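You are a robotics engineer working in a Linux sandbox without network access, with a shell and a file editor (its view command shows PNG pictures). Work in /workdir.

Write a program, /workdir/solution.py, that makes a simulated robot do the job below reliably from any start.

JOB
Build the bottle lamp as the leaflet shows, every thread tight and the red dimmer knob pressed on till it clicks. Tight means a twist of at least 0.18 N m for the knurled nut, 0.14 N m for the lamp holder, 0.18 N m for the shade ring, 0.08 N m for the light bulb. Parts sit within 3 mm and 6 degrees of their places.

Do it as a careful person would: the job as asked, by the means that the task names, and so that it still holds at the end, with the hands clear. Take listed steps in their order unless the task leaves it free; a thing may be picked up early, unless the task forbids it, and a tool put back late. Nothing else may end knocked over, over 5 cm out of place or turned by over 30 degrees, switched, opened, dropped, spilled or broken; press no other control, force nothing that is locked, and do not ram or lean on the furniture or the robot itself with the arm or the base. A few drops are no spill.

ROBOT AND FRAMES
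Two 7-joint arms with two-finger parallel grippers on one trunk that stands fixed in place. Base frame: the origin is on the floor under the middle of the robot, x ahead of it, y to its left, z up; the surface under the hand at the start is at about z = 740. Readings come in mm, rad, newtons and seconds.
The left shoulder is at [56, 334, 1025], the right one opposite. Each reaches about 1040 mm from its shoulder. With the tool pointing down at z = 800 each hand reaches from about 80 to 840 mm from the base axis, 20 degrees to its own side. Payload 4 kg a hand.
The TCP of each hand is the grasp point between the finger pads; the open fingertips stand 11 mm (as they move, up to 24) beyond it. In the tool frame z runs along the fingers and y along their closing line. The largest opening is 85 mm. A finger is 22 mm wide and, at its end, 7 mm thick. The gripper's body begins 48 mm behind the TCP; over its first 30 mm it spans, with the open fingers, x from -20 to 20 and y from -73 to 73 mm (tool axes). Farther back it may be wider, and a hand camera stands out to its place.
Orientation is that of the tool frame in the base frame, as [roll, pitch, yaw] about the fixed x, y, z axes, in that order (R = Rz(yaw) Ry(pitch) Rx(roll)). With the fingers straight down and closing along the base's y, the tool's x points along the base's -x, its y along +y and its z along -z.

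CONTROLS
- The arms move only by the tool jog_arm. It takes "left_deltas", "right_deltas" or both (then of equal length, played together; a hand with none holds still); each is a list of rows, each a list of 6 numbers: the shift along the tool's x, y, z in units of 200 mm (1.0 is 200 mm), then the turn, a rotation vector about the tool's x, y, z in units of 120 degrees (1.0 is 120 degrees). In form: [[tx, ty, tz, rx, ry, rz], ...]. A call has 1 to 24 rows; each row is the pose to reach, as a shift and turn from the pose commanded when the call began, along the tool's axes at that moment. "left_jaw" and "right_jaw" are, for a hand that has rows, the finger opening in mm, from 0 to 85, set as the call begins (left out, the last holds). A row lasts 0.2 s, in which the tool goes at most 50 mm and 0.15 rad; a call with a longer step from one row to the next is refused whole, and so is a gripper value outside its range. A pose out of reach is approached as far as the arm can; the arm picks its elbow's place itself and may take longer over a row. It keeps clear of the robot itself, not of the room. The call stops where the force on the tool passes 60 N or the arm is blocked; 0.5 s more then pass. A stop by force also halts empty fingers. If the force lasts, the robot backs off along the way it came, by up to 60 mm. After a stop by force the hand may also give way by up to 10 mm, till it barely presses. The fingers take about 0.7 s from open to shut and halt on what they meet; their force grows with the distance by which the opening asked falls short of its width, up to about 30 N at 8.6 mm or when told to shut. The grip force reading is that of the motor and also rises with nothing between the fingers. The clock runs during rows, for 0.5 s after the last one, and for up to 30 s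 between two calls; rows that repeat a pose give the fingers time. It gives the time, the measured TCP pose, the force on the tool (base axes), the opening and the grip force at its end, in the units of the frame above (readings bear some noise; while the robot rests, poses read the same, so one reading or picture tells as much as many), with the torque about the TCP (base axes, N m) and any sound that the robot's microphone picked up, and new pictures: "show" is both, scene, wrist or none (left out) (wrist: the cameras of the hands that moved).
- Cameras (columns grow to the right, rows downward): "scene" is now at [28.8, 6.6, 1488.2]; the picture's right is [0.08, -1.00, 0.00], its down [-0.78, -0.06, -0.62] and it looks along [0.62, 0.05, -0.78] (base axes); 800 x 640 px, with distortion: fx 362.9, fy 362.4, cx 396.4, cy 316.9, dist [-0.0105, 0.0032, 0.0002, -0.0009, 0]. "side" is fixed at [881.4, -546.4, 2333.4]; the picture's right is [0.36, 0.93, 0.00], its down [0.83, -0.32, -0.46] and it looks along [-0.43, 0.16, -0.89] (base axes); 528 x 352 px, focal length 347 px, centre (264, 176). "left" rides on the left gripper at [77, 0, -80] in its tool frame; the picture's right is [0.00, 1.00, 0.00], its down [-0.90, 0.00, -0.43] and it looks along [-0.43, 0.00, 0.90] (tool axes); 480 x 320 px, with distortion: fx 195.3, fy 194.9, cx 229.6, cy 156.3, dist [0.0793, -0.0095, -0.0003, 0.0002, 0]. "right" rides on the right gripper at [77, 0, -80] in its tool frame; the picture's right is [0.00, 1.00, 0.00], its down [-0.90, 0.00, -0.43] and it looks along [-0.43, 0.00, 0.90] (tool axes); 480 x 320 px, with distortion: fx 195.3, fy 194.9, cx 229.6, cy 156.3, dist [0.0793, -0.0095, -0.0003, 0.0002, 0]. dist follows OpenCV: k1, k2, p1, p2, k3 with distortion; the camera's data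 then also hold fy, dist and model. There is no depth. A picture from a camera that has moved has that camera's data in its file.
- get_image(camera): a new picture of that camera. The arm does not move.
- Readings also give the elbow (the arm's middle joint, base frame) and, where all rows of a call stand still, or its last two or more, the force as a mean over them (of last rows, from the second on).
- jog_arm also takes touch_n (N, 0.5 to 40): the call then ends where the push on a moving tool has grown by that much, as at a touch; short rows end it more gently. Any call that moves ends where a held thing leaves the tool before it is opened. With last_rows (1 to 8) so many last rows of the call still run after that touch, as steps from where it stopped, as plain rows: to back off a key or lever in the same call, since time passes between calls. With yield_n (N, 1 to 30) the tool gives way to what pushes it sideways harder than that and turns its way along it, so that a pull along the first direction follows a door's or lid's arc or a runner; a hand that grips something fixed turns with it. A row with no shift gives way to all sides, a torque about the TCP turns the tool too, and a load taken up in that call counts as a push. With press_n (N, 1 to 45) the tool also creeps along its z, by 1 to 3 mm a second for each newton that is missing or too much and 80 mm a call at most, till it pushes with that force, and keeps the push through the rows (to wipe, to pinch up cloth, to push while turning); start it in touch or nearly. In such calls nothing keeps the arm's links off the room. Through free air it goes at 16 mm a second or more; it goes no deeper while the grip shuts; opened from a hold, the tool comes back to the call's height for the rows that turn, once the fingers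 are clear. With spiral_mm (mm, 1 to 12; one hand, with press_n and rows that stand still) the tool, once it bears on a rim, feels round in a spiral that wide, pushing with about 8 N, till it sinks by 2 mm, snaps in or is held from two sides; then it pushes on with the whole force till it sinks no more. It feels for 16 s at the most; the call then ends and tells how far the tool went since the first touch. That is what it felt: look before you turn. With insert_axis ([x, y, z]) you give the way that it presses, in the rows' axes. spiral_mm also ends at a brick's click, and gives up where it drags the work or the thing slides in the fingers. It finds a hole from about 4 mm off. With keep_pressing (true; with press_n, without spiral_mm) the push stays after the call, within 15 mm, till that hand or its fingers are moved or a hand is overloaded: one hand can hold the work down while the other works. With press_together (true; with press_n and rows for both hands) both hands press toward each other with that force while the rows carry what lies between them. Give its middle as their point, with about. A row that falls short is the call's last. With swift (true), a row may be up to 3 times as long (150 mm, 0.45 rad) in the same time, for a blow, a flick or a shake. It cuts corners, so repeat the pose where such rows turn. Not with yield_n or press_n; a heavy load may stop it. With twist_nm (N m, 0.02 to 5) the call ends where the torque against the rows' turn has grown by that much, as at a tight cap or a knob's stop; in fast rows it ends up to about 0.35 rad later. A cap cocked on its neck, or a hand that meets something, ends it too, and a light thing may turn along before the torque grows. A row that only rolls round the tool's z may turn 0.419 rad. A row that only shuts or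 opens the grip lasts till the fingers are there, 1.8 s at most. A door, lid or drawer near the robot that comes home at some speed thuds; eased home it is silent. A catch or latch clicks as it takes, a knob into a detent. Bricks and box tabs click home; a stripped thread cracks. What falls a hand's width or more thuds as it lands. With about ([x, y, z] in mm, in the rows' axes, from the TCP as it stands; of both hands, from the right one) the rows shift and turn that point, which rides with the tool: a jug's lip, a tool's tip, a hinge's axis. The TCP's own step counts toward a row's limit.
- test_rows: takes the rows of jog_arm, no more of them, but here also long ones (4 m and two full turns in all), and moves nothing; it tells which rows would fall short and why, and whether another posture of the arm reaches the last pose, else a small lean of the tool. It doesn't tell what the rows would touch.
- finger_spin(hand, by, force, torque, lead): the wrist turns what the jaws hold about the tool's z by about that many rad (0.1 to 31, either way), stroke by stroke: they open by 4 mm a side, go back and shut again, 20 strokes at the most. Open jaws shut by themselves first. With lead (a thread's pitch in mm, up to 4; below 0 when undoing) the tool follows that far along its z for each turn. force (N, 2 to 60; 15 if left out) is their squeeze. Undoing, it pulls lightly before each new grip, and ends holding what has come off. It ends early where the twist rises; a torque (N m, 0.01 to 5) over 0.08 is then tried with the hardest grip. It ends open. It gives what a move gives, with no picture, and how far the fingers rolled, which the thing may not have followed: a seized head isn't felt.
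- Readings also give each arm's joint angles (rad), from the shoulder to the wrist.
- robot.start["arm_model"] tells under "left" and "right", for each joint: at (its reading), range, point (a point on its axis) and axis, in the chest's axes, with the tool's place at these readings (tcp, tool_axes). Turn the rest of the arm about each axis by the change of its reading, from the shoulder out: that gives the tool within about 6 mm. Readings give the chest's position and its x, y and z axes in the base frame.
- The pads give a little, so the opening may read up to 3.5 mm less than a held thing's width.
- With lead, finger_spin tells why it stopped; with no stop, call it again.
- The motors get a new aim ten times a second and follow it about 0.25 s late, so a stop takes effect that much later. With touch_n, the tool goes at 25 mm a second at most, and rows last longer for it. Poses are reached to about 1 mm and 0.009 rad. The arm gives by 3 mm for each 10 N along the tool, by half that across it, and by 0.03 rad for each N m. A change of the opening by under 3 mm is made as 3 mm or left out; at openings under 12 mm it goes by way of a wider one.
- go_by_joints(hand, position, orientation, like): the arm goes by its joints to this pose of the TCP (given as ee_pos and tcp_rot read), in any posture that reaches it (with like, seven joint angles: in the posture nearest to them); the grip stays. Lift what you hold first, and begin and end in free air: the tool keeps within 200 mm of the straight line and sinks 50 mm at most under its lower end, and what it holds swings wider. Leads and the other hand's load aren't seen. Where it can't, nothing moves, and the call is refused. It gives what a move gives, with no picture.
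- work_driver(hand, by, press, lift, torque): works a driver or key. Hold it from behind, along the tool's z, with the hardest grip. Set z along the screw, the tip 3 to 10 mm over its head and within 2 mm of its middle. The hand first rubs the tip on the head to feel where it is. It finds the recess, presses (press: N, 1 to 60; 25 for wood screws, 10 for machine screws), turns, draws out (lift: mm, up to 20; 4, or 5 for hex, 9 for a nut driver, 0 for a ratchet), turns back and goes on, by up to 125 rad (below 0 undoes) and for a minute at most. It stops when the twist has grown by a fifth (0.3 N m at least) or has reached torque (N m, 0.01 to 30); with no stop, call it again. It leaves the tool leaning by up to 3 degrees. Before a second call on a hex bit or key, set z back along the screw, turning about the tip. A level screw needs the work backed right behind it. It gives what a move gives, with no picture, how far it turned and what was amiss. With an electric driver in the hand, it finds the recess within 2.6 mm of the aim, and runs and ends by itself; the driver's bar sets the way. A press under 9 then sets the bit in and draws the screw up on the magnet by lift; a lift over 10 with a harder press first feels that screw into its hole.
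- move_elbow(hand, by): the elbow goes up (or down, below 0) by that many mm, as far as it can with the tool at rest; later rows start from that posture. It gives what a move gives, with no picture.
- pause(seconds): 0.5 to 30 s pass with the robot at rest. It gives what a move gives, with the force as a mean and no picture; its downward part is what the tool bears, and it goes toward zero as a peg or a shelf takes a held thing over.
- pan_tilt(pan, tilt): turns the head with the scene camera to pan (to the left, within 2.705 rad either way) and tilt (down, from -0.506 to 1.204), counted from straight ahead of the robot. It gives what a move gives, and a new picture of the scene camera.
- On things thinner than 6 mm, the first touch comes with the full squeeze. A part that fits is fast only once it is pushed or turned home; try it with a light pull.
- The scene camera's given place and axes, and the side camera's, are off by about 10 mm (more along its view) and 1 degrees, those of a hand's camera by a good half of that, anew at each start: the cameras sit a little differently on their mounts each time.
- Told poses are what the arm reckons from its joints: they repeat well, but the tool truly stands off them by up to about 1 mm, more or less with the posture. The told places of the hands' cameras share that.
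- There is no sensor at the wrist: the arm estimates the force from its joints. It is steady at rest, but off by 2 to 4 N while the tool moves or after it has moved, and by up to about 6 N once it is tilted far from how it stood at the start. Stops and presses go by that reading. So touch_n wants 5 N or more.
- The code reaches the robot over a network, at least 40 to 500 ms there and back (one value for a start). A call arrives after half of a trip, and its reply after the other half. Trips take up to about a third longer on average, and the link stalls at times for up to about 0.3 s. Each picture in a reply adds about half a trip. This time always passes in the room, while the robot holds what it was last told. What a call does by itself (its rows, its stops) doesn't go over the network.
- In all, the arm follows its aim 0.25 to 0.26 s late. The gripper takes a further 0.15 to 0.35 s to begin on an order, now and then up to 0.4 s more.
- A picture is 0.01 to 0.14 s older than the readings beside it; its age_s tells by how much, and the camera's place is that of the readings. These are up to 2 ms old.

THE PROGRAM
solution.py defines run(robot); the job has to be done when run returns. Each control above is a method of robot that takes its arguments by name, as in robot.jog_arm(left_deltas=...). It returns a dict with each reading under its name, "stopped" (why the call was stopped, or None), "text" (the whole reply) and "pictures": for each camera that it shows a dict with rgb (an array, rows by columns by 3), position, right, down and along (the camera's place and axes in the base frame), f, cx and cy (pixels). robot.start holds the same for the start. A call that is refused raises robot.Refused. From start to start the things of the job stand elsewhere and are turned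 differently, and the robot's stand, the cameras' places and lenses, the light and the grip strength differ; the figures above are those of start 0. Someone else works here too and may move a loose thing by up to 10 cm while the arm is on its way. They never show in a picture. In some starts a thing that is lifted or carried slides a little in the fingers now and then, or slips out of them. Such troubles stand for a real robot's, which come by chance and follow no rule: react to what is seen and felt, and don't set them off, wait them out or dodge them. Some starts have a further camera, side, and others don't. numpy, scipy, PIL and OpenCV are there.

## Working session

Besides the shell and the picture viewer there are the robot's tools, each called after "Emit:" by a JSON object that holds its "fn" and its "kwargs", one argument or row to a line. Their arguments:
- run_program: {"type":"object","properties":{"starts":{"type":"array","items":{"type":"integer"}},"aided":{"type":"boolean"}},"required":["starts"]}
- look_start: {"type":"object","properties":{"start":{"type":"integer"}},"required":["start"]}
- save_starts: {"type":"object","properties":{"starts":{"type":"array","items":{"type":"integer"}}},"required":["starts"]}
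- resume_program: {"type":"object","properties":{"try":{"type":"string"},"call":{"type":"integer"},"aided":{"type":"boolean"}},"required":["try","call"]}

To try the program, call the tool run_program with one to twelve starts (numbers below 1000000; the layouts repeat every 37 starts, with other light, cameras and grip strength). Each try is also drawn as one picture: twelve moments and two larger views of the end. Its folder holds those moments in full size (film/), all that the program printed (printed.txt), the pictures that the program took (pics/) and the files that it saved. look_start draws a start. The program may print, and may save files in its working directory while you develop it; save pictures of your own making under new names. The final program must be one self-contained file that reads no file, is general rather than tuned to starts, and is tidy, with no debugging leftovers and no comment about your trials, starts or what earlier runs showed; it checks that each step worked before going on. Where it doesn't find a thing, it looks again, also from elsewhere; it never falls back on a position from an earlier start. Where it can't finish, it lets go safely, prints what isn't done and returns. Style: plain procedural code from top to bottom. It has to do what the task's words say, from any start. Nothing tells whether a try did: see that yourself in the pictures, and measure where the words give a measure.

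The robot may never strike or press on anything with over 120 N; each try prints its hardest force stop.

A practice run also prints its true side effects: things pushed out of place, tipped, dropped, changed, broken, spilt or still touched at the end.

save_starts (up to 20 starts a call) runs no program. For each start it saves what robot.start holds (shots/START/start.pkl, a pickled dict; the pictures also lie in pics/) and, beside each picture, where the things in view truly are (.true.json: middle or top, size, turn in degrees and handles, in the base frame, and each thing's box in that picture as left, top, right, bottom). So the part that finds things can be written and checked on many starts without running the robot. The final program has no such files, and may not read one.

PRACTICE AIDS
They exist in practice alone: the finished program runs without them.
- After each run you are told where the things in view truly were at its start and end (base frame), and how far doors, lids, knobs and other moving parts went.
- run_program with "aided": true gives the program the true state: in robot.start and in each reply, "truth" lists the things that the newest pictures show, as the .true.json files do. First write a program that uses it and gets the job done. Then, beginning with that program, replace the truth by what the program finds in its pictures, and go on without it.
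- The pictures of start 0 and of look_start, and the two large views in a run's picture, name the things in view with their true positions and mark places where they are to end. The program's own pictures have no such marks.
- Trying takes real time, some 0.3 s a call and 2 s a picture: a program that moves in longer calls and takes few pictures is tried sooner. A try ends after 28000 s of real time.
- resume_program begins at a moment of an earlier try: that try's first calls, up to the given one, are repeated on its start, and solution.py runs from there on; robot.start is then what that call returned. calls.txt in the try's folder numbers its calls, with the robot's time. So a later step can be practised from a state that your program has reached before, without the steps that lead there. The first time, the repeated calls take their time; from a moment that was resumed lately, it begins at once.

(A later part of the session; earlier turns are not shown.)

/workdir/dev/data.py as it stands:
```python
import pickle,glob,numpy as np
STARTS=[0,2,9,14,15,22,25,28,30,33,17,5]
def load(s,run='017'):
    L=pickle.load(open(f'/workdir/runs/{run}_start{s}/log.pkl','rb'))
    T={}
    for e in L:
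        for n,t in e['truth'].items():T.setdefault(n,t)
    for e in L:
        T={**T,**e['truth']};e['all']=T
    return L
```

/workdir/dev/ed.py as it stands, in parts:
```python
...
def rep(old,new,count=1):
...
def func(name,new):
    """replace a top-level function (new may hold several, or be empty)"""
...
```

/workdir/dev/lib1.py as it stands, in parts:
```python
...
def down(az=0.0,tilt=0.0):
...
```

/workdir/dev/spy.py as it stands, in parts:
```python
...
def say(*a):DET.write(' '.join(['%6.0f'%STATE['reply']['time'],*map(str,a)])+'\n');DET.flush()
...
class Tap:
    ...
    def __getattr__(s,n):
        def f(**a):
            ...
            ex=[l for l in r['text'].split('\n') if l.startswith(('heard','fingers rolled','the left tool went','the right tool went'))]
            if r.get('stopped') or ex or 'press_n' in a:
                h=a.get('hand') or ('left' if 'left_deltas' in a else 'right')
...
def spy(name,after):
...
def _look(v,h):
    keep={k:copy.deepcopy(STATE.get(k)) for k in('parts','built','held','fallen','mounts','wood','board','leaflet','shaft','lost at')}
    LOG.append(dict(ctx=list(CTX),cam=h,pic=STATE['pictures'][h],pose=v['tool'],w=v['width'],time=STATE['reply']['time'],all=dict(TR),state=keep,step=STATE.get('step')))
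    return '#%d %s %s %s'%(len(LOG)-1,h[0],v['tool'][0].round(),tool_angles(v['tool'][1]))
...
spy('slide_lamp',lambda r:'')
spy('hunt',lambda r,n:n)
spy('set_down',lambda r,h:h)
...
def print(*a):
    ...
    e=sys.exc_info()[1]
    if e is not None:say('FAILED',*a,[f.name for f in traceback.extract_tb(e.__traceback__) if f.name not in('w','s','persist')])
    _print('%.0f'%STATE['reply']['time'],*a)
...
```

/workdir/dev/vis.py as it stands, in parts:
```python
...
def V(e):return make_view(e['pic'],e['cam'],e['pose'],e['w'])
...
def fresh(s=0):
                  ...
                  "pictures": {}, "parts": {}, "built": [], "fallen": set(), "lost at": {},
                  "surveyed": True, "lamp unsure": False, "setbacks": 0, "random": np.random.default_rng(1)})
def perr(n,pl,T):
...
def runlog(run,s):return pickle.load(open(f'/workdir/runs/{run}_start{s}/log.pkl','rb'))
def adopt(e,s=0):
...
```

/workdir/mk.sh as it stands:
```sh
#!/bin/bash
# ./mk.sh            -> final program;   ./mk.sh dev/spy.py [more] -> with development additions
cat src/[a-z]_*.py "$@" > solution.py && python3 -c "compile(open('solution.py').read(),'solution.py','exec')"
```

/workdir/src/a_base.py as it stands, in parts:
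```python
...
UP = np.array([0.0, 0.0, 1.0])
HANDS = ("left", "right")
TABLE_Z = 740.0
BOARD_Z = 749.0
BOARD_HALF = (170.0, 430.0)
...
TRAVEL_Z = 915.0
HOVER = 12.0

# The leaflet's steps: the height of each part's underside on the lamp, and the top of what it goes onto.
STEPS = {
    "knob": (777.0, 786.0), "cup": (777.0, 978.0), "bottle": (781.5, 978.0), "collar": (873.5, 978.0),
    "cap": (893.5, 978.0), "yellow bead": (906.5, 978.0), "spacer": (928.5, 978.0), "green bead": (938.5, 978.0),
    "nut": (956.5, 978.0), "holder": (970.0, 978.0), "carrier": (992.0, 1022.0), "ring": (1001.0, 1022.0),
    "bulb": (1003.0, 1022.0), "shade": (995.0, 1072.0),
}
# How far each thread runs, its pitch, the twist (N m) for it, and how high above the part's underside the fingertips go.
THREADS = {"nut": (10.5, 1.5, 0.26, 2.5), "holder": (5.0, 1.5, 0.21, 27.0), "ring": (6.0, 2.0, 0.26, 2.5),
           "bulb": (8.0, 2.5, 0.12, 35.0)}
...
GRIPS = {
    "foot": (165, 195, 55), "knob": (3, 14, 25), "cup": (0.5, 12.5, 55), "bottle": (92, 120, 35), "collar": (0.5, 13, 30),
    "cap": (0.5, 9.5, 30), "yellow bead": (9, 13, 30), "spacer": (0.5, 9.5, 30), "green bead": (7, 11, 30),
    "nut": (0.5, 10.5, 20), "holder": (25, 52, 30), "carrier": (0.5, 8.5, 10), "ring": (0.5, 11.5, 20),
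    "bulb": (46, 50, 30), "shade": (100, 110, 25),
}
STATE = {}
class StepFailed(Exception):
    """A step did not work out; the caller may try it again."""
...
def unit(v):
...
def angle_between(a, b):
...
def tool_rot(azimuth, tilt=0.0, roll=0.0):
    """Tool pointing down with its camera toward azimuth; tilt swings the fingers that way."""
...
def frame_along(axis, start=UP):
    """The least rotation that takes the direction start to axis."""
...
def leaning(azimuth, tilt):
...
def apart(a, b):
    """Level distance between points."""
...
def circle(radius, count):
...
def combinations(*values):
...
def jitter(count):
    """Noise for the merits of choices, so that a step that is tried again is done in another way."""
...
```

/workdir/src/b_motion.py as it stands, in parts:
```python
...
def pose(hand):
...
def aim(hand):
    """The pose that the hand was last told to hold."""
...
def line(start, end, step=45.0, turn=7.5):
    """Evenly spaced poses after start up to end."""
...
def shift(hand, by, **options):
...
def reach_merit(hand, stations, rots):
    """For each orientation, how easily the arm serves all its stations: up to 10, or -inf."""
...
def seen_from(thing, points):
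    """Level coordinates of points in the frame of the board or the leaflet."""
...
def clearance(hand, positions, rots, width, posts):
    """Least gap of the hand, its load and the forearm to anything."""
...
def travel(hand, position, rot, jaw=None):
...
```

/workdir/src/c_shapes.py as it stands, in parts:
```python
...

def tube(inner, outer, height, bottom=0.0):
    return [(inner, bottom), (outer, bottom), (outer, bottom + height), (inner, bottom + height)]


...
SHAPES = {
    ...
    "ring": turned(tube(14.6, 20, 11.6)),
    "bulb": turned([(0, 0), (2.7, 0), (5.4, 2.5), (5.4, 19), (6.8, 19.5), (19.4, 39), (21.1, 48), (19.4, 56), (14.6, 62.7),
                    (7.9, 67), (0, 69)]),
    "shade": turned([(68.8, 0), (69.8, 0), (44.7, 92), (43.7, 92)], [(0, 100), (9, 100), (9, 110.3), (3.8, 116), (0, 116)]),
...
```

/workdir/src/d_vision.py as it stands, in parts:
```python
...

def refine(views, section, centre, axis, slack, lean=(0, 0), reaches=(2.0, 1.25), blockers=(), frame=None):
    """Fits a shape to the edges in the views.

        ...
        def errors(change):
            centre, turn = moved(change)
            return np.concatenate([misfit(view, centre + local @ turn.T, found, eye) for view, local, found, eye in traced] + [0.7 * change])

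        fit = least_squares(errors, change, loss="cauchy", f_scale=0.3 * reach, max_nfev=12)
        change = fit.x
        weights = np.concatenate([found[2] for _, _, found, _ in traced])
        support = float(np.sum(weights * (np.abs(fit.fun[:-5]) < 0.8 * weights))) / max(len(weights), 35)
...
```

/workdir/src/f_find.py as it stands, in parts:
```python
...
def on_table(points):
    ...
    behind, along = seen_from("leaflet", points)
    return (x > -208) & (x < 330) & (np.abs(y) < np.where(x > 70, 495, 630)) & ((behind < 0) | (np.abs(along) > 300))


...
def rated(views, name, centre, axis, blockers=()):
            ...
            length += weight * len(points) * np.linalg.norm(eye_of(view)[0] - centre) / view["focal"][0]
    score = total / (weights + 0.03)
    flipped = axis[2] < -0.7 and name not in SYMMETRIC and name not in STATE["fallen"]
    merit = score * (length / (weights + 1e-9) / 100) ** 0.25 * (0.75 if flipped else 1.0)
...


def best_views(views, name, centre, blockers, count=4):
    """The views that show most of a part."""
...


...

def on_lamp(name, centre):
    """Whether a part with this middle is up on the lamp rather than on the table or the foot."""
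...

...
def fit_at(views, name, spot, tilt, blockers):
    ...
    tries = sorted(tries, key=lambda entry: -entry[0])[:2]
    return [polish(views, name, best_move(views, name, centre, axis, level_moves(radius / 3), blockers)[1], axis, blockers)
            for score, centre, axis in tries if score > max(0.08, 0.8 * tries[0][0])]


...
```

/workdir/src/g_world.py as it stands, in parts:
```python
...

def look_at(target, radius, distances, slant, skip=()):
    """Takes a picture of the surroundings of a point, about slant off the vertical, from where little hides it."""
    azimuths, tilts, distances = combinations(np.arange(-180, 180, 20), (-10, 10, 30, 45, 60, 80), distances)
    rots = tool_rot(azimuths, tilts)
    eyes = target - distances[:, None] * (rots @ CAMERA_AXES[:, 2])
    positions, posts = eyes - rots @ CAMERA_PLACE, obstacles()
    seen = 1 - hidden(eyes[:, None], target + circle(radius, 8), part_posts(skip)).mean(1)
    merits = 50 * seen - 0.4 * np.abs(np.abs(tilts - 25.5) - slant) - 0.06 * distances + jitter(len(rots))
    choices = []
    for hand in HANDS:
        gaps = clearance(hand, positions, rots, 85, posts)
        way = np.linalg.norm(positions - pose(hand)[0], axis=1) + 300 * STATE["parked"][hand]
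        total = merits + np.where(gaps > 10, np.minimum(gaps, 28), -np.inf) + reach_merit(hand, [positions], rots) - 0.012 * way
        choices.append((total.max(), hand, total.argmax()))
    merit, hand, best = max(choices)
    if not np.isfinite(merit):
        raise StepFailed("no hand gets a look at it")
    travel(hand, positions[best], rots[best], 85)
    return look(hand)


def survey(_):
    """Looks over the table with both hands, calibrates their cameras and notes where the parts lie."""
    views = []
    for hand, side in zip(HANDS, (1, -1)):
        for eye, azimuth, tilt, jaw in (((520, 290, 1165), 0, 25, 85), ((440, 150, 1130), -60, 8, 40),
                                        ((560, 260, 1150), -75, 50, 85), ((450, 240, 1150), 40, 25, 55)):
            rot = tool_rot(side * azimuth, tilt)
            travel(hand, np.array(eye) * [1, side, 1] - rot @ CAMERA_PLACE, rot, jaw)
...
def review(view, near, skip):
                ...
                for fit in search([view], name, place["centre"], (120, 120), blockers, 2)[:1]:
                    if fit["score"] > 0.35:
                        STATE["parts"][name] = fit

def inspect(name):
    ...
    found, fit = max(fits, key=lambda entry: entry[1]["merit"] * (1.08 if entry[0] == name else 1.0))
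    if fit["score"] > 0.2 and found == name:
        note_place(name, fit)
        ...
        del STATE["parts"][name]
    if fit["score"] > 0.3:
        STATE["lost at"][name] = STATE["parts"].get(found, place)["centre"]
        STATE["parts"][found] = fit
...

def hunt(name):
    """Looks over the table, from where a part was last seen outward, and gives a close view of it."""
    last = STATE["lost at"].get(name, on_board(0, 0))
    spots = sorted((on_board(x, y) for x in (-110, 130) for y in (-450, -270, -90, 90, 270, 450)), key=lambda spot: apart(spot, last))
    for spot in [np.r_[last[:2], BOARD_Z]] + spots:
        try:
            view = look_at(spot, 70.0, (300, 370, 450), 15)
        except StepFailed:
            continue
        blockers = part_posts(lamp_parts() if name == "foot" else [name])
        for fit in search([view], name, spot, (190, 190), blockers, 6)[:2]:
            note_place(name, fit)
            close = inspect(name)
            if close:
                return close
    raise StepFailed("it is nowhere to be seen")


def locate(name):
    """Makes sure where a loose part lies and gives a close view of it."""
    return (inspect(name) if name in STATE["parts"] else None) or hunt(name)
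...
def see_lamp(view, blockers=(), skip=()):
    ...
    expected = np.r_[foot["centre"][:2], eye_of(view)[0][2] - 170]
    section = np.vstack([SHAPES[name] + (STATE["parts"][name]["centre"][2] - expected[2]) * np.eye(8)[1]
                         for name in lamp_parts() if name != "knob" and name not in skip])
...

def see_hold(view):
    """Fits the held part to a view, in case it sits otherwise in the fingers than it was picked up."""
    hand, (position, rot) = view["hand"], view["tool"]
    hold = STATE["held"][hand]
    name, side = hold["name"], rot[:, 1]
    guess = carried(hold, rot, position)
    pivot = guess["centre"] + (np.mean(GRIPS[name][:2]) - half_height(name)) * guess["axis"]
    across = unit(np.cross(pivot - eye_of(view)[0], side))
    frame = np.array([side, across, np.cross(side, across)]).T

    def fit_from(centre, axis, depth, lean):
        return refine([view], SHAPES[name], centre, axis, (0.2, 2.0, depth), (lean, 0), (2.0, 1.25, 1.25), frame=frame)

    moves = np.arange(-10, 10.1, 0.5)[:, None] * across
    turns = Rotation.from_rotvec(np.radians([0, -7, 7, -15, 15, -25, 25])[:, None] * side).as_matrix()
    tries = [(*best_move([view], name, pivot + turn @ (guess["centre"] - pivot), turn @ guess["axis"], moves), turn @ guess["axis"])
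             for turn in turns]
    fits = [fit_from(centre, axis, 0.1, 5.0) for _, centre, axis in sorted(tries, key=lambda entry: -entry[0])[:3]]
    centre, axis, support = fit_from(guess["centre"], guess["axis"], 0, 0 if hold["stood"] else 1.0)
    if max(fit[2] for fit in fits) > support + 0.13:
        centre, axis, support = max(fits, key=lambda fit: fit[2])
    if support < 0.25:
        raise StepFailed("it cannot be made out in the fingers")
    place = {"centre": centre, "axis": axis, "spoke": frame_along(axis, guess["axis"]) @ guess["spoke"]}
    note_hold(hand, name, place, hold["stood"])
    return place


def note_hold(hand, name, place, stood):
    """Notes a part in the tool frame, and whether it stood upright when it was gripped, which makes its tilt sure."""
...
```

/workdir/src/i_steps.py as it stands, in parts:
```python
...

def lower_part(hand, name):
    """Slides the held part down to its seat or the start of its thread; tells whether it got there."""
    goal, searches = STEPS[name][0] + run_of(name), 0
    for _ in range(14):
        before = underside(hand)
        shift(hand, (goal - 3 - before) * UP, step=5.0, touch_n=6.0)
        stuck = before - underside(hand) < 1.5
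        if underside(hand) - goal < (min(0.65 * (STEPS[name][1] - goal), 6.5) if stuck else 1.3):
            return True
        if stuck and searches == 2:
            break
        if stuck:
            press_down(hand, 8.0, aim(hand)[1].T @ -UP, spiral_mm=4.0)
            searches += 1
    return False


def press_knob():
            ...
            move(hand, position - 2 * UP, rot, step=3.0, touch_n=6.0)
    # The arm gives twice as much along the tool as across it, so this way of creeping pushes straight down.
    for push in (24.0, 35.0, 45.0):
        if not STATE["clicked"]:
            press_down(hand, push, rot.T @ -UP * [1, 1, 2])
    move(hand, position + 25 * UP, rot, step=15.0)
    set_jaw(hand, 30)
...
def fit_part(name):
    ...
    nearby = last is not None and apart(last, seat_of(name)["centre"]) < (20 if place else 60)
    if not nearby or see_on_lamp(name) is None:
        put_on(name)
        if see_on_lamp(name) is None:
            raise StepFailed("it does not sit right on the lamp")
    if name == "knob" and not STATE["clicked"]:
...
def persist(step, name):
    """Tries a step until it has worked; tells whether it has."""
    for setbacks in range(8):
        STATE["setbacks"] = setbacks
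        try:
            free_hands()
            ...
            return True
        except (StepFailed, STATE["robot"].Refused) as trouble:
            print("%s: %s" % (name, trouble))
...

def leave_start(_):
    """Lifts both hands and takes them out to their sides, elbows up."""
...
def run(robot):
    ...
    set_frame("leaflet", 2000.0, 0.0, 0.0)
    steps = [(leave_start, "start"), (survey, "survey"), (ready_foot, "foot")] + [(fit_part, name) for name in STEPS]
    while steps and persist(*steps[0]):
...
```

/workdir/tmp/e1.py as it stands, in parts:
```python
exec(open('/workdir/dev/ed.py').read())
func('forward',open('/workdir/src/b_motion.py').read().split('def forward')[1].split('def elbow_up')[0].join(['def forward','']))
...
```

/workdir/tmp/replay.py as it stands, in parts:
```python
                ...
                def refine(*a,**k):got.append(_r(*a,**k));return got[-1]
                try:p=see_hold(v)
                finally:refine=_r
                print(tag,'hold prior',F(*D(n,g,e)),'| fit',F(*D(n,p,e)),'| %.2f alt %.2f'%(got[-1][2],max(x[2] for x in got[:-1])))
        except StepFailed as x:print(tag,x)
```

View /workdir/tmp/o.png

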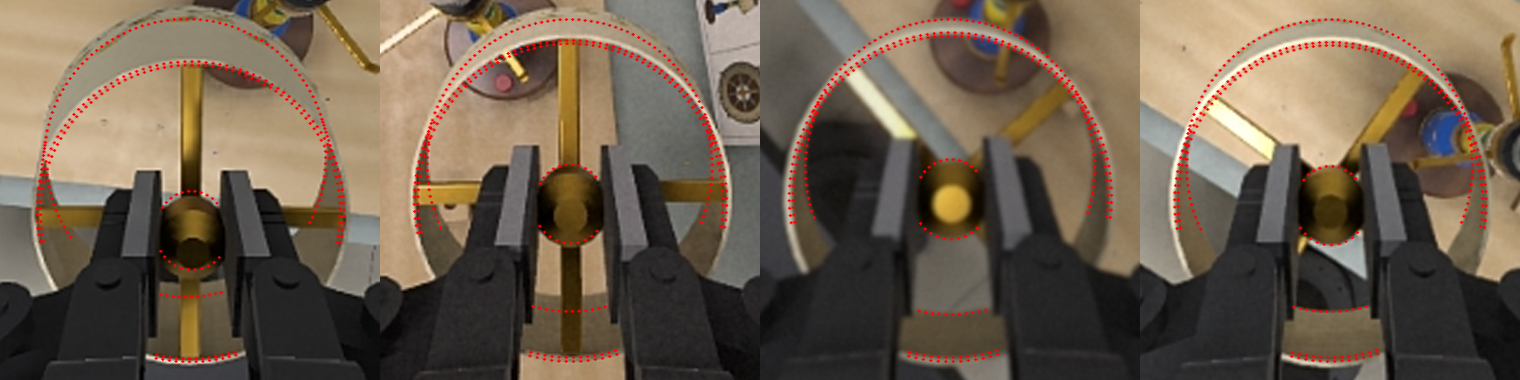

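```bash
cd /workdir && export OMP_NUM_THREADS=1 OPENBLAS_NUM_THREADS=1; python3 tmp/replay.py hold 020:1 020:3 020:4 020:7 020:8 020:10 020:15 020:17 020:22 > tmp/h0.txt & 
cd /workdir; sleep 8; cat > tmp/e2.py <<'EOF'
exec(open('/workdir/dev/ed.py').read())
func('see_hold','''
def see_hold(view):
    """Fits the held part to a view, in case it has slid or swung in the fingers since it was picked up."""
    hand, (position, rot) = view["hand"], view["tool"]
    hold = STATE["held"][hand]
    name, side = hold["name"], rot[:, 1]
    guess, height = carried(hold, rot, position), np.mean(GRIPS[name][:2]) - half_height(name)
    pivot = guess["centre"] + height * guess["axis"]
    across = unit(np.cross(pivot - eye_of(view)[0], side))
    frame = np.array([side, across, np.cross(side, across)]).T

    def fit_from(centre, axis, depth, lean):
        centre, axis, support = refine([view], raised(SHAPES[name], -height), centre + height * axis, axis,
                                       (0.2, 2.0, depth), (lean, 0), (2.0, 1.25, 1.25), frame=frame)
        return support - 0.004 * angle_between(axis, guess["axis"]), centre - height * axis, axis

    moves = np.arange(-10, 10.1, 0.5)[:, None] * across
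    axes = Rotation.from_rotvec(np.radians([0, -3, 3, -7, 7, -15, 15, -25, 25])[:, None] * side).apply(guess["axis"])
    tries = [(*best_move([view], name, pivot - height * axis, axis, moves), axis) for axis in axes]
    starts = [(pivot - height * axis, axis) for axis in axes[:3]] + [entry[1:] for entry in sorted(tries, key=lambda entry: -entry[0])[:3]]
    free = max((fit_from(centre, axis, 0.1, 4.0) for centre, axis in starts), key=lambda fit: fit[0])
    firm = fit_from(guess["centre"], guess["axis"], 0, 0 if hold["stood"] else 1.0)
    support, centre, axis = free if free[0] > firm[0] + (0.06 if name == "shade" else 0.12) else firm
    if support < 0.22:
        raise StepFailed("it cannot be made out in the fingers")
    place = {"centre": centre, "axis": axis, "spoke": frame_along(axis, guess["axis"]) @ guess["spoke"]}
    note_hold(hand, name, place, hold["stood"])
    return place
''')
rep('''def tube(''','''def raised(section, by):
    return section + by * np.eye(8)[1]


def tube(''')
rep('''SHAPES[name] + (STATE["parts"][name]["centre"][2] - expected[2]) * np.eye(8)[1]''','''raised(SHAPES[name], STATE["parts"][name]["centre"][2] - expected[2])''')
EOF
wait; python3 tmp/e2.py; sed -i "s/%(got\[-1\]\[2\],max(x\[2\] for x in got\[:-1\]))/%(got[-1][2],max(x[2] for x in got[:-1]))/" tmp/replay.py; python3 tmp/replay.py hold 020:1 020:3 020:4 020:7 020:8 020:10 020:15 020:17 020:22 > tmp/h1.txt; python3 - <<'EOF'
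a=open('/workdir/tmp/h0.txt').read().split('\n');b=open('/workdir/tmp/h1.txt').read().split('\n')
print(len(a),len(b))
for x,y in zip(a,b):
    if x and (x.split('|')[1]!=y.split('|')[1] and ('!!' in x+y or 'shade' in x or 'bulb' in x or 'holder' in x)):print(x,'|| new','|'.join(y.split('|')[1:]))
EOF
```

```text
130 130
1#28 bottle      hold prior   0.9  -0.3   0.6 t  0 | fit   0.8  -0.4   2.5 t  0 !! | 0.69 alt 0.84 || new  fit   0.6  -0.4   0.7 t  0 | 0.72 alt 0.82
1#48 green bead  hold prior   0.1  -1.6  -2.7 t -1 !! | fit   0.2   0.1   1.2 t  1 | 0.28 alt 0.97 || new  fit   0.2   0.1   1.3 t  1 | 0.28 alt 0.97
1#60 holder      hold prior   0.2  -1.2   1.0 t -1 | fit   0.2  -1.2   1.0 t  2 | 0.64 alt 0.64 || new  fit   0.2  -1.2   0.8 t  1 | 0.66 alt 0.67
1#76 bulb        hold prior   0.2   0.5   1.3 t -1 | fit  -0.3   0.5   1.3 t  3 | 0.84 alt 0.87 || new  fit  -0.2   0.5   1.2 t  3 | 0.86 alt 0.88
3#59 holder      hold prior   0.4   0.2   0.3 t  0 | fit   0.5   0.5   0.1 t  3 | 0.60 alt 0.62 || new  fit   0.5   0.4  -0.1 t  2 | 0.62 alt 0.64
3#75 bulb        hold prior  -0.5   1.2   2.3 t -2 | fit  -2.5   1.6   2.5 t  7 !! | 0.74 alt 0.96 || new  fit  -2.4   1.6   2.5 t  7 !! | 0.99 alt 0.99
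3#85 shade       hold prior  -0.3  -2.2   0.2 t -3 !! | fit   0.3  -0.2   1.8 t -2 | 0.44 alt 0.61 || new  fit   0.0   0.7   1.1 t -1 | 0.44 alt 0.66
4#63 holder      hold prior   0.0   0.5  -0.2 t -1 | fit   0.1   0.6  -0.3 t -0 | 0.56 alt 0.61 || new  fit   0.2   0.6  -0.6 t  1 | 0.62 alt 0.63
4#79 bulb        hold prior   0.2  -0.7   0.3 t -2 | fit   0.7   0.4   0.1 t  4 | 0.79 alt 0.94 || new  fit   0.7   0.4   0.2 t  4 | 0.80 alt 0.96
4#80 bulb        hold prior   0.1   0.8   0.6 t -7 !! | fit   0.1   0.6   0.6 t -6 !! | 0.92 alt 0.96 || new  fit   0.1   0.6   0.6 t -7 !! | 0.93 alt 0.96
4#86 shade       hold prior   0.3  -0.7   1.3 t -2 | fit   0.7   0.3   1.1 t  0 | 0.61 alt 0.67 || new  fit   0.7  -0.1   3.0 t  0 !! | 0.63 alt 0.73
7#46 nut         hold prior  -0.7   0.1   0.0 t  0 | fit  -1.0  -0.3   0.1 t  0 | 0.59 alt 0.36 || new  fit  -0.9  -0.0   0.1 t  5 !! | 0.59 alt 0.75
7#52 holder      hold prior   0.9  -2.1   0.4 t -1 !! | fit   0.6  -1.9  -0.0 t -0 | 0.55 alt 0.55 || new  fit   0.7  -2.0  -0.1 t -0 | 0.57 alt 0.57
7#68 bulb        hold prior   0.7  -1.4  -0.7 t -1 | fit   0.8  -1.5  -0.8 t -1 | 0.69 alt 0.78 || new  fit   0.8  -1.6  -0.8 t -1 | 0.73 alt 0.78
8#25 bottle      hold prior   0.2  -0.4  -0.5 t -1 | fit  -0.1  -0.8  -0.4 t  0 | 0.51 alt 0.74 || new  fit   0.4  -0.1   2.7 t  0 !! | 0.58 alt 0.83
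8#45 green bead  hold prior   1.6   0.5  -0.6 t  0 | fit  -0.0   0.5   2.7 t  2 !! | 0.67 alt 0.95 || new  fit  -0.0   0.5   2.8 t  2 !! | 0.67 alt 0.95
8#55 holder      hold prior  -0.2  -0.2   0.4 t -1 | fit  -0.3  -0.1   0.4 t  0 | 0.51 alt 0.62 || new  fit  -0.3  -0.2   0.5 t  0 | 0.52 alt 0.62
8#71 bulb        hold prior   1.4   0.6   1.2 t -3 | fit   1.5   0.4   1.2 t  1 | 0.96 alt 0.97 || new  fit   1.6   0.3   1.3 t  1 | 0.97 alt 0.99
8#77 shade       hold prior  -1.5  -0.2   0.6 t -3 | fit  -0.9  -0.1   0.4 t -3 | 0.46 alt 0.47 || new  fit   0.7   0.2   2.7 t -1 !! | 0.47 alt 0.59
10#55 holder      hold prior  -0.8  -0.0   1.9 t  0 | fit  -1.3   0.4   1.6 t  3 | 0.65 alt 0.65 || new  fit  -1.3   0.4   1.4 t  3 | 0.65 alt 0.65
10#71 bulb        hold prior  -0.6   0.8   1.3 t -3 | fit  -1.7  -1.1   0.8 t  5 | 0.91 alt 0.92 || new  fit  -0.8   0.4   1.2 t -3 | 0.90 alt 0.93
10#77 shade       hold prior   0.5  -0.5   0.7 t  0 | fit   0.3  -0.4   0.8 t  0 | 0.58 alt 0.65 || new  fit   0.3  -0.5   0.8 t  0 | 0.58 alt 0.61
15#55 holder      hold prior   0.1  -1.2   1.8 t -1 | fit   0.3  -1.1   2.0 t  2 | 0.66 alt 0.65 || new  fit   0.4  -1.0   1.7 t  2 | 0.65 alt 0.65
17#52 holder      hold prior   0.9  -1.6   0.6 t -1 | fit   1.2  -1.4   0.7 t -1 | 0.55 alt 0.67 || new  fit   1.0  -1.4   0.7 t -1 | 0.59 alt 0.68
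17#68 bulb        hold prior   0.5   0.3   1.6 t -2 | fit   1.3   1.9   1.3 t  6 !! | 0.90 alt 0.96 || new  fit  -0.5  -1.9   1.9 t  7 !! | 0.95 alt 0.95
17#69 bulb        hold prior   1.1   2.8   0.0 t-10 !! | fit   1.2   3.3  -0.2 t -6 !! | 0.88 alt 0.89 || new  fit   1.1   2.8   0.1 t-10 !! | 0.72 alt 0.88
22#58 holder      hold prior   0.5   0.5   0.5 t -1 | fit   0.4  -0.0   0.4 t  1 | 0.73 alt 0.75 || new  fit   0.4   0.0   0.2 t  1 | 0.72 alt 0.77
22#74 bulb        hold prior  -0.0   0.3   2.3 t -1 | fit   0.3   2.0   1.7 t  8 !! | 0.87 alt 0.89 || new  fit   0.2   1.5   2.5 t  5 | 0.84 alt 0.90
```

```bash
cd /workdir && export OMP_NUM_THREADS=1 OPENBLAS_NUM_THREADS=1; cat > tmp/e3.py <<'EOF'
exec(open('/workdir/dev/ed.py').read())
rep('''            return np.concatenate([misfit(view, centre + local @ turn.T, found, eye) for view, local, found, eye in traced] + [0.7 * change])

        fit = least_squares(errors, change, loss="cauchy", f_scale=0.3 * reach, max_nfev=12)
        change = fit.x
''','''            return np.concatenate([misfit(view, centre + local @ turn.T, found, eye) for view, local, found, eye in traced] + [0.6 * change])

        fit = least_squares(errors, change, loss=forgiving, f_scale=0.3 * reach, max_nfev=12)
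        change = fit.x
''')
rep('''def refine(views''','''def forgiving(squares):
    """A loss that shrugs off stray edges but takes its last five terms, the changes from the guess, in full."""
    loss = np.array([np.log1p(squares), 1 / (1 + squares), -1 / (1 + squares) ** 2])
    loss[:, -5:] = [squares[-5:], np.ones(5), np.zeros(5)]
    return loss


def refine(views''')
rep('''    "bulb": turned([(0, 0), (2.7, 0), (5.4, 2.5), (5.4, 19), (6.8, 19.5), (19.4, 39), (21.1, 48), (19.4, 56), (14.6, 62.7),
                    (7.9, 67), (0, 69)]),''','''    "bulb": turned([(0, 0), (2.7, 0), (5.4, 2.5), (5.4, 19), (6.8, 19.5),
                    *[(21.15 * np.cos(angle), 47.85 + 21.15 * np.sin(angle)) for angle in np.radians(np.arange(-30, 80, 15))], (0, 69)]),''')
rep('fit_from(centre, axis, 0.1, 4.0)','fit_from(centre, axis, 0.8, 4.0)')
EOF
python3 tmp/e3.py; cat > tmp/cmp.py <<'EOF'
import sys,re,numpy as np
a=open(sys.argv[1]).read().split('\n');b=open(sys.argv[2]).read().split('\n')
E=[[],[]]
for x,y in zip(a,b):
    if not x or '|' not in x or '|' not in y:
        if x!=y:print(x,'||',y)
        continue
    if '15#71' in x:continue
    for i,l in enumerate((x,y)):
        v=list(map(float,re.findall(r'-?\d+\.?\d*',l.split('|')[1])));E[i].append([np.hypot(v[0],v[1]),abs(v[2]),abs(v[3])])
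    if (x.split('|')[1]!=y.split('|')[1] and ('!!' in x+y)):print(x,'|| new','|'.join(y.split('|')[1:]))
for e in E:print(np.sqrt(np.mean(np.square(e),0)).round(2),np.max(e,0).round(1))
EOF
python3 tmp/replay.py hold 020:1 020:3 020:4 020:7 020:8 020:10 020:15 020:17 020:22 > tmp/h1.txt; python3 tmp/cmp.py tmp/h0.txt tmp/h1.txt
```

```text
1#28 bottle      hold prior   0.9  -0.3   0.6 t  0 | fit   0.8  -0.4   2.5 t  0 !! | 0.69 alt 0.84 || new  fit   0.6  -0.4   0.7 t  0 | 0.73 alt 0.75
1#48 green bead  hold prior   0.1  -1.6  -2.7 t -1 !! | fit   0.2   0.1   1.2 t  1 | 0.28 alt 0.97 || new  fit   0.3   0.5  -0.5 t  2 | 0.43 alt 0.95
3#34 yellow bead hold prior   0.3  -0.2   0.2 t -1 | fit  -0.2  -0.3   3.5 t -1 !! | 0.63 alt 0.85 || new  fit  -0.2  -0.3   2.7 t -0 !! | 0.63 alt 0.86
3#75 bulb        hold prior  -0.5   1.2   2.3 t -2 | fit  -2.5   1.6   2.5 t  7 !! | 0.74 alt 0.96 || new  fit   0.1   0.9   0.8 t  1 | 0.69 alt 0.99
3#76 bulb        hold prior  -2.1   1.1   0.8 t -8 !! | fit  -2.1   1.1   0.8 t -8 !! | 1.00 alt 1.00 || new  fit  -2.4   1.2  -0.2 t -5 !! | 0.78 alt 0.99
3#85 shade       hold prior  -0.3  -2.2   0.2 t -3 !! | fit   0.3  -0.2   1.8 t -2 | 0.44 alt 0.61 || new  fit   0.0   0.6   1.2 t -1 | 0.44 alt 0.66
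4#80 bulb        hold prior   0.1   0.8   0.6 t -7 !! | fit   0.1   0.6   0.6 t -6 !! | 0.92 alt 0.96 || new  fit   0.3   1.1  -0.8 t -7 !! | 0.83 alt 0.96
4#86 shade       hold prior   0.3  -0.7   1.3 t -2 | fit   0.7   0.3   1.1 t  0 | 0.61 alt 0.67 || new  fit   0.7  -0.2   2.9 t -0 !! | 0.63 alt 0.73
7#52 holder      hold prior   0.9  -2.1   0.4 t -1 !! | fit   0.6  -1.9  -0.0 t -0 | 0.55 alt 0.55 || new  fit   0.7  -2.0  -0.1 t -0 | 0.57 alt 0.56
8#37 yellow bead hold prior   0.5  -1.1  -0.3 t  0 | fit   0.4  -0.5   2.6 t  1 !! | 0.73 alt 0.95 || new  fit   0.4  -0.6   1.9 t  1 | 0.73 alt 0.96
8#45 green bead  hold prior   1.6   0.5  -0.6 t  0 | fit  -0.0   0.5   2.7 t  2 !! | 0.67 alt 0.95 || new  fit  -0.3   0.5   1.3 t  2 | 0.68 alt 0.94
15#81 bulb        hold prior  -0.8   2.2   0.6 t -9 !! | fit  -0.7   1.7   0.6 t -9 !! | 0.91 alt 0.92 || new  fit  -0.6   1.8   0.6 t -8 !! | 0.84 alt 0.91
17#68 bulb        hold prior   0.5   0.3   1.6 t -2 | fit   1.3   1.9   1.3 t  6 !! | 0.90 alt 0.96 || new  fit   0.5   0.2   0.0 t -0 | 0.63 alt 0.94
17#69 bulb        hold prior   1.1   2.8   0.0 t-10 !! | fit   1.2   3.3  -0.2 t -6 !! | 0.88 alt 0.89 || new  fit   0.7   2.4  -1.5 t -9 !! | 0.58 alt 0.88
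22#74 bulb        hold prior  -0.0   0.3   2.3 t -1 | fit   0.3   2.0   1.7 t  8 !! | 0.87 alt 0.89 || new  fit  -0.1  -0.4   0.3 t -1 | 0.46 alt 0.89
22#75 bulb        hold prior  -0.2   3.0   0.2 t -8 !! | fit  -0.1   3.1   0.1 t -9 !! | 0.85 alt 0.89 || new  fit  -0.0   3.4  -1.0 t -6 !! | 0.71 alt 0.93
[1.06 0.89 2.22] [3.5 3.5 9. ]
[0.98 0.83 1.77] [3.4 2.9 9. ]
```

```bash
cd /workdir && export OMP_NUM_THREADS=1 OPENBLAS_NUM_THREADS=1; cat > tmp/e4.py <<'EOF'
exec(open('/workdir/dev/ed.py').read())
rep('((behind < 0) | (np.abs(along) > 300))','((behind < -8) | (np.abs(along) > 300))')
rep('''    score = total / (weights + 0.03)
''','''    score = total / (weights + 0.03) * (1.0 if on_table(centre) else 0.3)
''')
rep('''def best_views(''','''def convincing(name, fit, share=1.0):
    """Whether a fit is good enough to act on; the bar sinks a little with each setback."""
    return fit["score"] > share * (0.27 if name in ("ring", "shade") else 0.4) * (1 - 0.06 * STATE["setbacks"])


def best_views(''')
rep('''def on_lamp(name, centre):''','''def swing_bulb(views, centre, axis, blockers):
    """Swings a lying bulb about its globe to where the views show most of its neck and cap; gives its middle and axis."""
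    out = np.mean(GRIPS["bulb"][:2]) - half_height("bulb")
    globe, axes = centre + out * axis, [leaning(*angles) for angles in zip(*combinations(range(0, 360, 10), range(59, 108, 12)))]
    votes = np.zeros(len(axes))
    for view, (k, axis) in itertools.product(views, enumerate(axes)):
        points, outward, _ = outline(view, SHAPES["bulb"], globe - out * axis, axis, blockers)
        neck = np.linalg.norm(points - globe, axis=1) > radius_of("bulb") + 2
        votes[k] += (trace(view, points[neck], outward[neck], 1.5)[2] - 0.4).sum()
    return globe - out * axes[votes.argmax()], axes[votes.argmax()]


def on_lamp(name, centre):''')
rep('''    return [polish(views, name, best_move(views, name, centre, axis, level_moves(radius / 3), blockers)[1], axis, blockers)
            for score, centre, axis in tries if score > max(0.08, 0.8 * tries[0][0])]
''','''    fits = [polish(views, name, best_move(views, name, centre, axis, level_moves(radius / 3), blockers)[1], axis, blockers)
            for score, centre, axis in tries if score > max(0.08, 0.8 * tries[0][0])]
    if name == "bulb" and tilt and fits and fits[0]["score"] > 0.3:
        fits.append(polish(views, name, *swing_bulb(views[:2], fits[0]["centre"], fits[0]["axis"], blockers), blockers))
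    return fits
''')
func('look_at','''
def look_at(target, radius, distances, slant, skip=()):
    """Takes a picture of the surroundings of a point, about slant off the vertical.

    It is taken from where little hides the point, the table is behind it, and it has not just been seen from.
    """
    azimuths, tilts, distances = combinations(np.arange(-180, 180, 20), (-10, 10, 30, 45, 60, 80), distances)
    rots = tool_rot(azimuths, tilts)
    rays = rots @ CAMERA_AXES[:, 2]
    eyes, bearings = target - distances[:, None] * rays, unit(rays[:, :2])
    positions, posts = eyes - rots @ CAMERA_PLACE, obstacles()
    seen = 1 - hidden(eyes[:, None], target + circle(radius, 8), part_posts(skip)).mean(1)
    backed = on_table(target + rays * (TABLE_Z - target[2]) / rays[:, 2:])
    stale = sum(np.maximum(bearings @ bearing, 0) for point, bearing in STATE["looks"] if np.linalg.norm(point - target) < 30)
    merits = 50 * seen + 10 * backed - 15 * stale - 0.4 * np.abs(np.abs(tilts - 25.5) - slant) - 0.06 * distances + jitter(len(rots))
    choices = []
    for hand in HANDS:
        gaps = clearance(hand, positions, rots, 85, posts)
        way = np.linalg.norm(positions - pose(hand)[0], axis=1) + 300 * STATE["parked"][hand]
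        total = merits + np.where(gaps > 10, np.minimum(gaps, 28), -np.inf) + reach_merit(hand, [positions], rots) - 0.012 * way
        choices.append((total.max(), hand, total.argmax()))
    merit, hand, best = max(choices)
    if not np.isfinite(merit):
        raise StepFailed("no hand gets a look at it")
    STATE["looks"].append((target, bearings[best]))
    travel(hand, positions[best], rots[best], 85)
    return look(hand)
''')
rep('''    if fit["score"] > 0.2 and found == name:''','''    if found == name and convincing(name, fit):''')
rep('''    if fit["score"] > 0.3:
        STATE["lost at"][name]''','''    if convincing(found, fit):
        STATE["lost at"][name]''')
rep('''                    if fit["score"] > 0.35:
                        STATE["parts"][name] = fit''','''                    if convincing(name, fit):
                        STATE["parts"][name] = fit''')
func('hunt','''
def hunt(name):
    """Looks over the table, from where a part was last seen outward, and gives a close view of it."""
    last, refuted = np.r_[STATE["lost at"].get(name, on_board(0, 0))[:2], BOARD_Z], []
    spots = sorted((on_board(x, y) for x in (-110, 130) for y in (-450, -270, -90, 90, 270, 450)), key=lambda spot: apart(spot, last))
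    for spot in [last, last] + spots:
        try:
            view = look_at(spot, 70.0, (300, 370, 450), 15)
        except StepFailed:
            continue
        blockers = part_posts(lamp_parts() if name == "foot" else [name])
        for fit in search([view], name, spot, (190, 190), blockers, 6)[:2]:
            if convincing(name, fit, 0.7) and all(apart(fit["centre"], other) > 15 for other in refuted):
                note_place(name, fit)
                close = inspect(name)
                if close:
                    return close
                refuted.append(fit["centre"])
    raise StepFailed("it is nowhere to be seen")
''')
rep('"bulb": (46, 50, 30)','"bulb": (46, 50, -35)')
rep('"nut": (10.5, 1.5','"nut": (10.0, 1.5')
func('lower_part','''
def lower_part(hand, name):
    """Slides the held part down to its seat or the start of its thread; tells whether it has come to rest there."""
    goal, searches, start = STEPS[name][0] + run_of(name), 0, pose(hand)[0]
    for _ in range(14):
        before = underside(hand)
        shift(hand, (goal - 4 - before) * UP, step=5.0, touch_n=6.0)
        stuck, left = before - underside(hand) < 1.5, underside(hand) - goal
        if left < (min(0.65 * (STEPS[name][1] - goal), 6.5) if stuck else 1.3):
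            return left > -2.8 or name != "bulb"
        if stuck and searches < 2:
            press_down(hand, 8.0, aim(hand)[1].T @ -UP, spiral_mm=4.0)
        searches += stuck
        if searches > 2 or apart(pose(hand)[0], start) > 7:
            break
    return False
''')
rep('''    # The arm gives twice as much along the tool as across it, so this way of creeping pushes straight down.
    for push in (24.0, 35.0, 45.0):
        if not STATE["clicked"]:
            press_down(hand, push, rot.T @ -UP * [1, 1, 2])
''','''    give = rot.T @ -UP * GIVE
    for push in (24.0, 35.0, 45.0):
        if not STATE["clicked"]:
            press_down(hand, push, give)
    if not STATE["clicked"]:
        shift(hand, 9.0 * rot @ give, step=1.0)
''')
rep('''HOVER = 12.0
''','''HOVER = 12.0
GIVE = np.array([0.15, 0.15, 0.3])  # mm that the arm gives along the tool's axes for each newton
''')
rep('''    if not nearby or see_on_lamp(name) is None:
        put_on(name)
        if see_on_lamp(name) is None:
''','''    if not nearby or see_on_lamp(name) is None:
        put_on(name)
        if see_on_lamp(name) is None and see_on_lamp(name) is None:
''')
rep('''def leave_start(_):''','''def about_to_roll_off(name):
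    place = STATE["parts"].get(name)
    return bool(place) and seen_from("board", place["centre"])[0] < -BOARD_HALF[0] and abs(place["axis"][2]) < 0.7


def secure_parts(_):
    """Puts what lies on its side at the table's near edge onto the board."""
    for name in filter(about_to_roll_off, STEPS if STATE["setbacks"] < 3 else ()):
        view = locate(name)
        if about_to_roll_off(name) and pick(name, [view], plan_setting):
            free_hands()


def leave_start(_):''')
rep('''(survey, "survey"), (ready_foot, "foot")] + [(fit_part, name) for name in STEPS]''','''(survey, "survey"), (secure_parts, "parts at the edge"), (ready_foot, "foot")]
    steps += [(fit_part, name) for name in STEPS]''')
rep('''    for setbacks in range(8):
        STATE["setbacks"] = setbacks
''','''    STATE["looks"] = []
    for setbacks in range(8):
        STATE["setbacks"] = setbacks
''')
rep('''        except (StepFailed, STATE["robot"].Refused) as trouble:''','''        except (StepFailed, STATE["robot"].Refused, ValueError, LookupError) as trouble:''')
EOF
python3 tmp/e4.py; sed -i 's/"surveyed": True, /"surveyed": True, "looks": [], /' dev/vis.py; (ONLY=bulb python3 tmp/replay.py inspect,track 020:15 020:17 020:1 020:3 020:4 020:7 020:8 020:10 020:22 2>&1 | grep -v 'inspect None' | cut -c1-90); cat tmp/det.py
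```

```text
15#69 bulb        inspect 0.70 0.75   1.3  -1.0   2.0 t 10 !!
15#70 bulb        track True 0.69 0.75  25.8  -2.2  -6.2 t-27 !!
15#78 bulb        inspect 0.83 0.86  -1.0  -1.3   3.1 t 12 !!
15#79 bulb        track True 0.63 0.68  -0.7  -0.1   2.4 t  8 !!
15#80 bulb        track True 0.57 0.68   3.7   1.7   0.8 t  1 !!
15#86 bulb        track False 0.03 0.15 -206.1  24.5 -289.1 t 71 !!
15#92 bulb        track False 0.00 0.09 -200.6 251.4 -289.1 t 71 !!
17#66 bulb        inspect 0.80 0.83   0.4  -1.7  -0.3 t -2
17#67 bulb        track True 0.88 0.95  -0.8  -0.9   0.3 t  1
17#74 bulb        track False 0.03 0.09 -454.7 213.7   0.9 t -1 !!
17#81 bulb        track False 0.01 0.08 -453.0 175.9   0.9 t -1 !!
17#83 bulb        track False 0.00 0.17 -464.3 180.2   0.9 t -1 !!
17#93 bulb        track False 0.03 0.14 -452.3 221.0   0.9 t -1 !!
17#102 bulb        track False 0.03 0.10 -450.2 303.6  18.5 t-72 !!
17#104 bulb        track False 0.00 0.16 -467.5 312.3   0.9 t -1 !!
17#106 bulb        track False 0.04 0.20 -466.3 332.8  18.5 t-72 !!
1#74 bulb        inspect 0.84 0.86  -0.5  -0.5   0.8 t -1
1#75 bulb        track True 0.45 0.48  -1.0  -1.0   0.8 t -1
3#73 bulb        inspect 0.76 0.79   0.8  -0.4   0.8 t -1
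3#74 bulb        track True 0.57 0.76   0.8  -0.3   0.8 t -1
4#77 bulb        inspect 0.71 0.72  -0.6   0.2   0.8 t -1
4#78 bulb        track True 0.82 0.85   1.1  -0.6   0.8 t -1
7#66 bulb        inspect 0.74 0.76  -0.3  -1.0   0.5 t  0
7#67 bulb        track True 0.77 0.78   0.1  -1.1   0.5 t  0
8#69 bulb        inspect 0.86 0.90   1.4   0.0   0.8 t -1
8#70 bulb        track True 0.86 0.93   1.7   0.5   0.8 t -1
10#69 bulb        inspect 0.77 0.93   0.9  -0.8   0.8 t -1
10#70 bulb        track True 0.72 0.86   0.8  -1.0   0.8 t -1
22#72 bulb        inspect 0.81 0.85   0.7  -0.5   0.8 t -1
22#73 bulb        track True 0.79 0.86   0.1  -0.9   0.8 t -1
exec(open('/workdir/dev/vis.py').read())
for s in (list(map(int,sys.argv[1:])) or STARTS):
    L=load(s);fresh(s);usecal(s);E=[e for e in L if e['tag']=='survey'];vs=[V(e) for e in E]
    t0=time.time();find_leaflet(vs);find_parts(vs);line=[]
    for n in LOOKS:
        p=STATE['parts'].get(n)
        line.append('%s NONE'%n if p is None else '%s %.2f'%(n[:4],p['score'])+perr(n,p,E[-1]['all']))
    ok=find_shaft(vs,part_posts(['foot']))
    print(s,len(vs),'%.0fs'%(time.time()-t0),' | '.join(line),'shaft',ok,ok and (np.linalg.norm(STATE['shaft']).round(1),round(heading(STATE['shaft']))),wrap(E[-1]['all']['lamp foot']['yaw']-90),flush=True)
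    pickle.dump((STATE['parts'],STATE['leaflet'],STATE.get('shaft')),open('/workdir/tmp/parts%d.pkl'%s,'wb'))
```

```bash
cd /workdir && export OMP_NUM_THREADS=1 OPENBLAS_NUM_THREADS=1; cat > tmp/det2.py <<'EOF'
exec(open('/workdir/dev/vis.py').read())
for a in sys.argv[1:]:
    run,s=a.split(':');s=int(s);L=runlog(run,s);adopt(L[8],s);STATE['parts']={};STATE['built']=[];vs=[V(e) for e in L[:8]]
    t0=time.time();find_leaflet(vs);find_parts(vs);line=[]
    for n in LOOKS:
        p=STATE['parts'].get(n)
        r='%s NONE'%n if p is None else '%s %.2f'%(n[:4],p['score'])+perr(n,p,L[7]['all'])
        if p is None or '!' in r or p['score']<0.35:line.append(r)
    print(s,'%.0fs'%(time.time()-t0),' | '.join(line),[n for n in STEPS if about_to_roll_off(n)],flush=True)
EOF
python3 tmp/det2.py 020:{1,3,4,6,7,8} > tmp/o1.txt & python3 tmp/det2.py 020:{10,15,17,22,28,33}; wait; cat tmp/o1.txt
```

```text
10 24s knob 0.21 []
15 24s bott 0.69 ![1.7 1.3 0. ] 0 | bulb 0.81 ![ 0.8 -1.5  1.5] 6 []
17 25s bulb 0.59 ![-1.7  2.5  2.8] 13 | knob 0.57 ![-0.7 -0.3  2.4] 90 | ring 0.35 ![ 3.9 -3.8 -0.2] 0 | coll 0.37 ![ 2.5  0.7 -0.3] 0 []
22 20s knob 0.74 ![-0.4 -1.   2.4] 90 ['spacer']
28 30s shad 0.16 ![-14.6  24.2  24.1] 76 | ring 0.30 | spac 0.73 ![0.1 1.  1.9] 11 ['holder']
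33 22s knob 0.63 ![-0.1  0.1  2.4] 90 []
1 24s bulb 0.70 ![ 0.3 -3.7  0.8] 0 | knob 0.81 ![-0.9  1.2  2.4] 90 | ring 0.40 ![ 1.1 -2.4 -0.2] 0 []
3 22s knob 0.86 ![0.2 0.5 2. ] 12 []
4 24s shad 0.61 ![ 2.5 -1.4 -0.5] -0 | carr 0.68 ![2.  0.1 0.6] 0 | coll 0.27 []
6 23s bott 0.72 ![1.8 1.3 0. ] 0 | bulb 0.66 ![ 1.4 -1.5  0.8] -1 | ring 0.44 ![ 1.7 -1.5  0.3] 1 []
7 24s bulb 0.72 ![0.2 2.1 0.5] 8 []
8 20s bulb 0.88 ![2.  0.7 0.8] 0 []
```

```bash
cd /workdir && export OMP_NUM_THREADS=1 OPENBLAS_NUM_THREADS=1; cat > tmp/e5.py <<'EOF'
exec(open('/workdir/dev/ed.py').read())
func('secure_parts','''
def check_table(_):
    """Takes a closer look at parts that the survey left in doubt, and moves those that might roll off the table onto the board."""
    for name in STEPS if STATE["setbacks"] < 3 else ():
        if name not in STATE["parts"] or not convincing(name, STATE["parts"][name], 0.75) or about_to_roll_off(name):
            view = locate(name)
            if about_to_roll_off(name) and pick(name, [view], plan_setting):
                free_hands()
''')
func('about_to_roll_off','''
def about_to_roll_off(name):
    place = STATE["parts"][name]
    return seen_from("board", place["centre"])[0] < -BOARD_HALF[0] and abs(place["axis"][2]) < 0.7
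''')
rep('(secure_parts, "parts at the edge")','(check_table, "table")')
rep('return fit["score"] > share','return fit.get("score", 1.0) > share')
EOF
python3 tmp/e5.py; sed -i 's/\[n for n in STEPS if about_to_roll_off(n)\]/[n for n in STATE["parts"] if about_to_roll_off(n)]/' tmp/det2.py
python3 - <<'EOF'
s=open('/workdir/dev/spy.py').read()
s=s.replace("""            if r.get('stopped') or ex or 'press_n' in a:""","""            if n=='go_by_joints' and r['time']>25 or n=='move_elbow' and a['by']>150:say('      NOTE',n,a['hand'],a.get('by'))
            if r.get('stopped') or ex or 'press_n' in a:""")
s=s.replace("spy('hunt',","spy('follow',lambda r,h,p,*a:None if r else 'NOTE short %s %s %s'%(h,pose(h)[0]-p,STATE['reply'][h+'_joint angles']))\nspy('hunt',")
s=s.replace("""    LOG.append(dict(ctx=list(CTX),""","""    LOG.append(dict(ctx=list(CTX),setbacks=STATE['setbacks'],""")
s=s.replace("if e is not None:say('FAILED',*a,","if e is not None:say('FAILED' if isinstance(e,StepFailed) else 'FAILED BUG '+repr(e),*a,")
open('/workdir/dev/spy.py','w').write(s)
EOF
cat > dev/sum.sh <<'EOF'
#!/bin/bash
# dev/sum.sh RUN : what went wrong in each start
for d in /workdir/runs/$1_start*; do echo "== ${d##*start}: $(tail -2 $d/printed.txt | tr '\n' ' ')"; grep -h "${2:-FAILED\|NOTE\|thud\|!!\|SLID\|spy \|set_down\|pass_over\|slide_lamp}" $d/detail.txt | grep -v '^  *[a-z]' | sed "s/  */ /g; s/'fit_part', //; s/'put_on', //; s/, 'play', 'jog', 'call'//; s/score -1.00 //; s/the force on the tool changed by as much as was asked//" | cut -c1-150 | head -${3:-14}; done
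EOF
chmod +x dev/sum.sh; ./mk.sh dev/spy.py && cat dev/smoke.py && python3 dev/smoke.py
```

```text
# mock robot: moves ideally, hands out the pictures of an earlier run in order; stops after the survey and the foot
import sys,os,pickle,runpy,numpy as np
from scipy.spatial.transform import Rotation as R
os.makedirs('/tmp/smoke',exist_ok=True);os.chdir('/tmp/smoke')
L=pickle.load(open('/workdir/runs/018_start9/log.pkl','rb'))
class Stop(BaseException):pass
class Robot:
    class Refused(Exception):pass
    start=pickle.load(open('/workdir/shots/9/start.pkl','rb'))
    def __init__(s):s.r=dict(s.start,text='',stopped=None);s.k=0
    def put(s,h,p,r):s.r=dict(s.r,**{h+'_ee_pos':list(p),h+'_tcp_rot':list(R.from_matrix(r).as_euler('xyz'))});return s.r
    def jog_arm(s,**a):
        h='left' if 'left_deltas' in a else 'right';d=np.array(a[h+'_deltas'][-1]);r=R.from_euler('xyz',s.r[h+'_tcp_rot']).as_matrix()
        if h+'_jaw' in a:s.r=dict(s.r,**{h+'_grip_width':a[h+'_jaw']})
        return s.put(h,s.r[h+'_ee_pos']+r@d[:3]*200,r@R.from_rotvec(d[3:]*np.radians(120)).as_matrix())
    def go_by_joints(s,hand,position,orientation,like):return s.put(hand,position,R.from_euler('xyz',orientation).as_matrix())
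    def move_elbow(s,**a):return s.r
    def get_image(s,camera):
        if s.k>=11:raise Stop
        e=L[s.k];s.k+=1;return dict(s.put(camera,*e['pose']),pictures={camera:e['pic']})
try:runpy.run_path('/workdir/solution.py')['run'](Robot())
except Stop:print('smoke ok')
0 robot time 0, cpu 31
smoke ok
```

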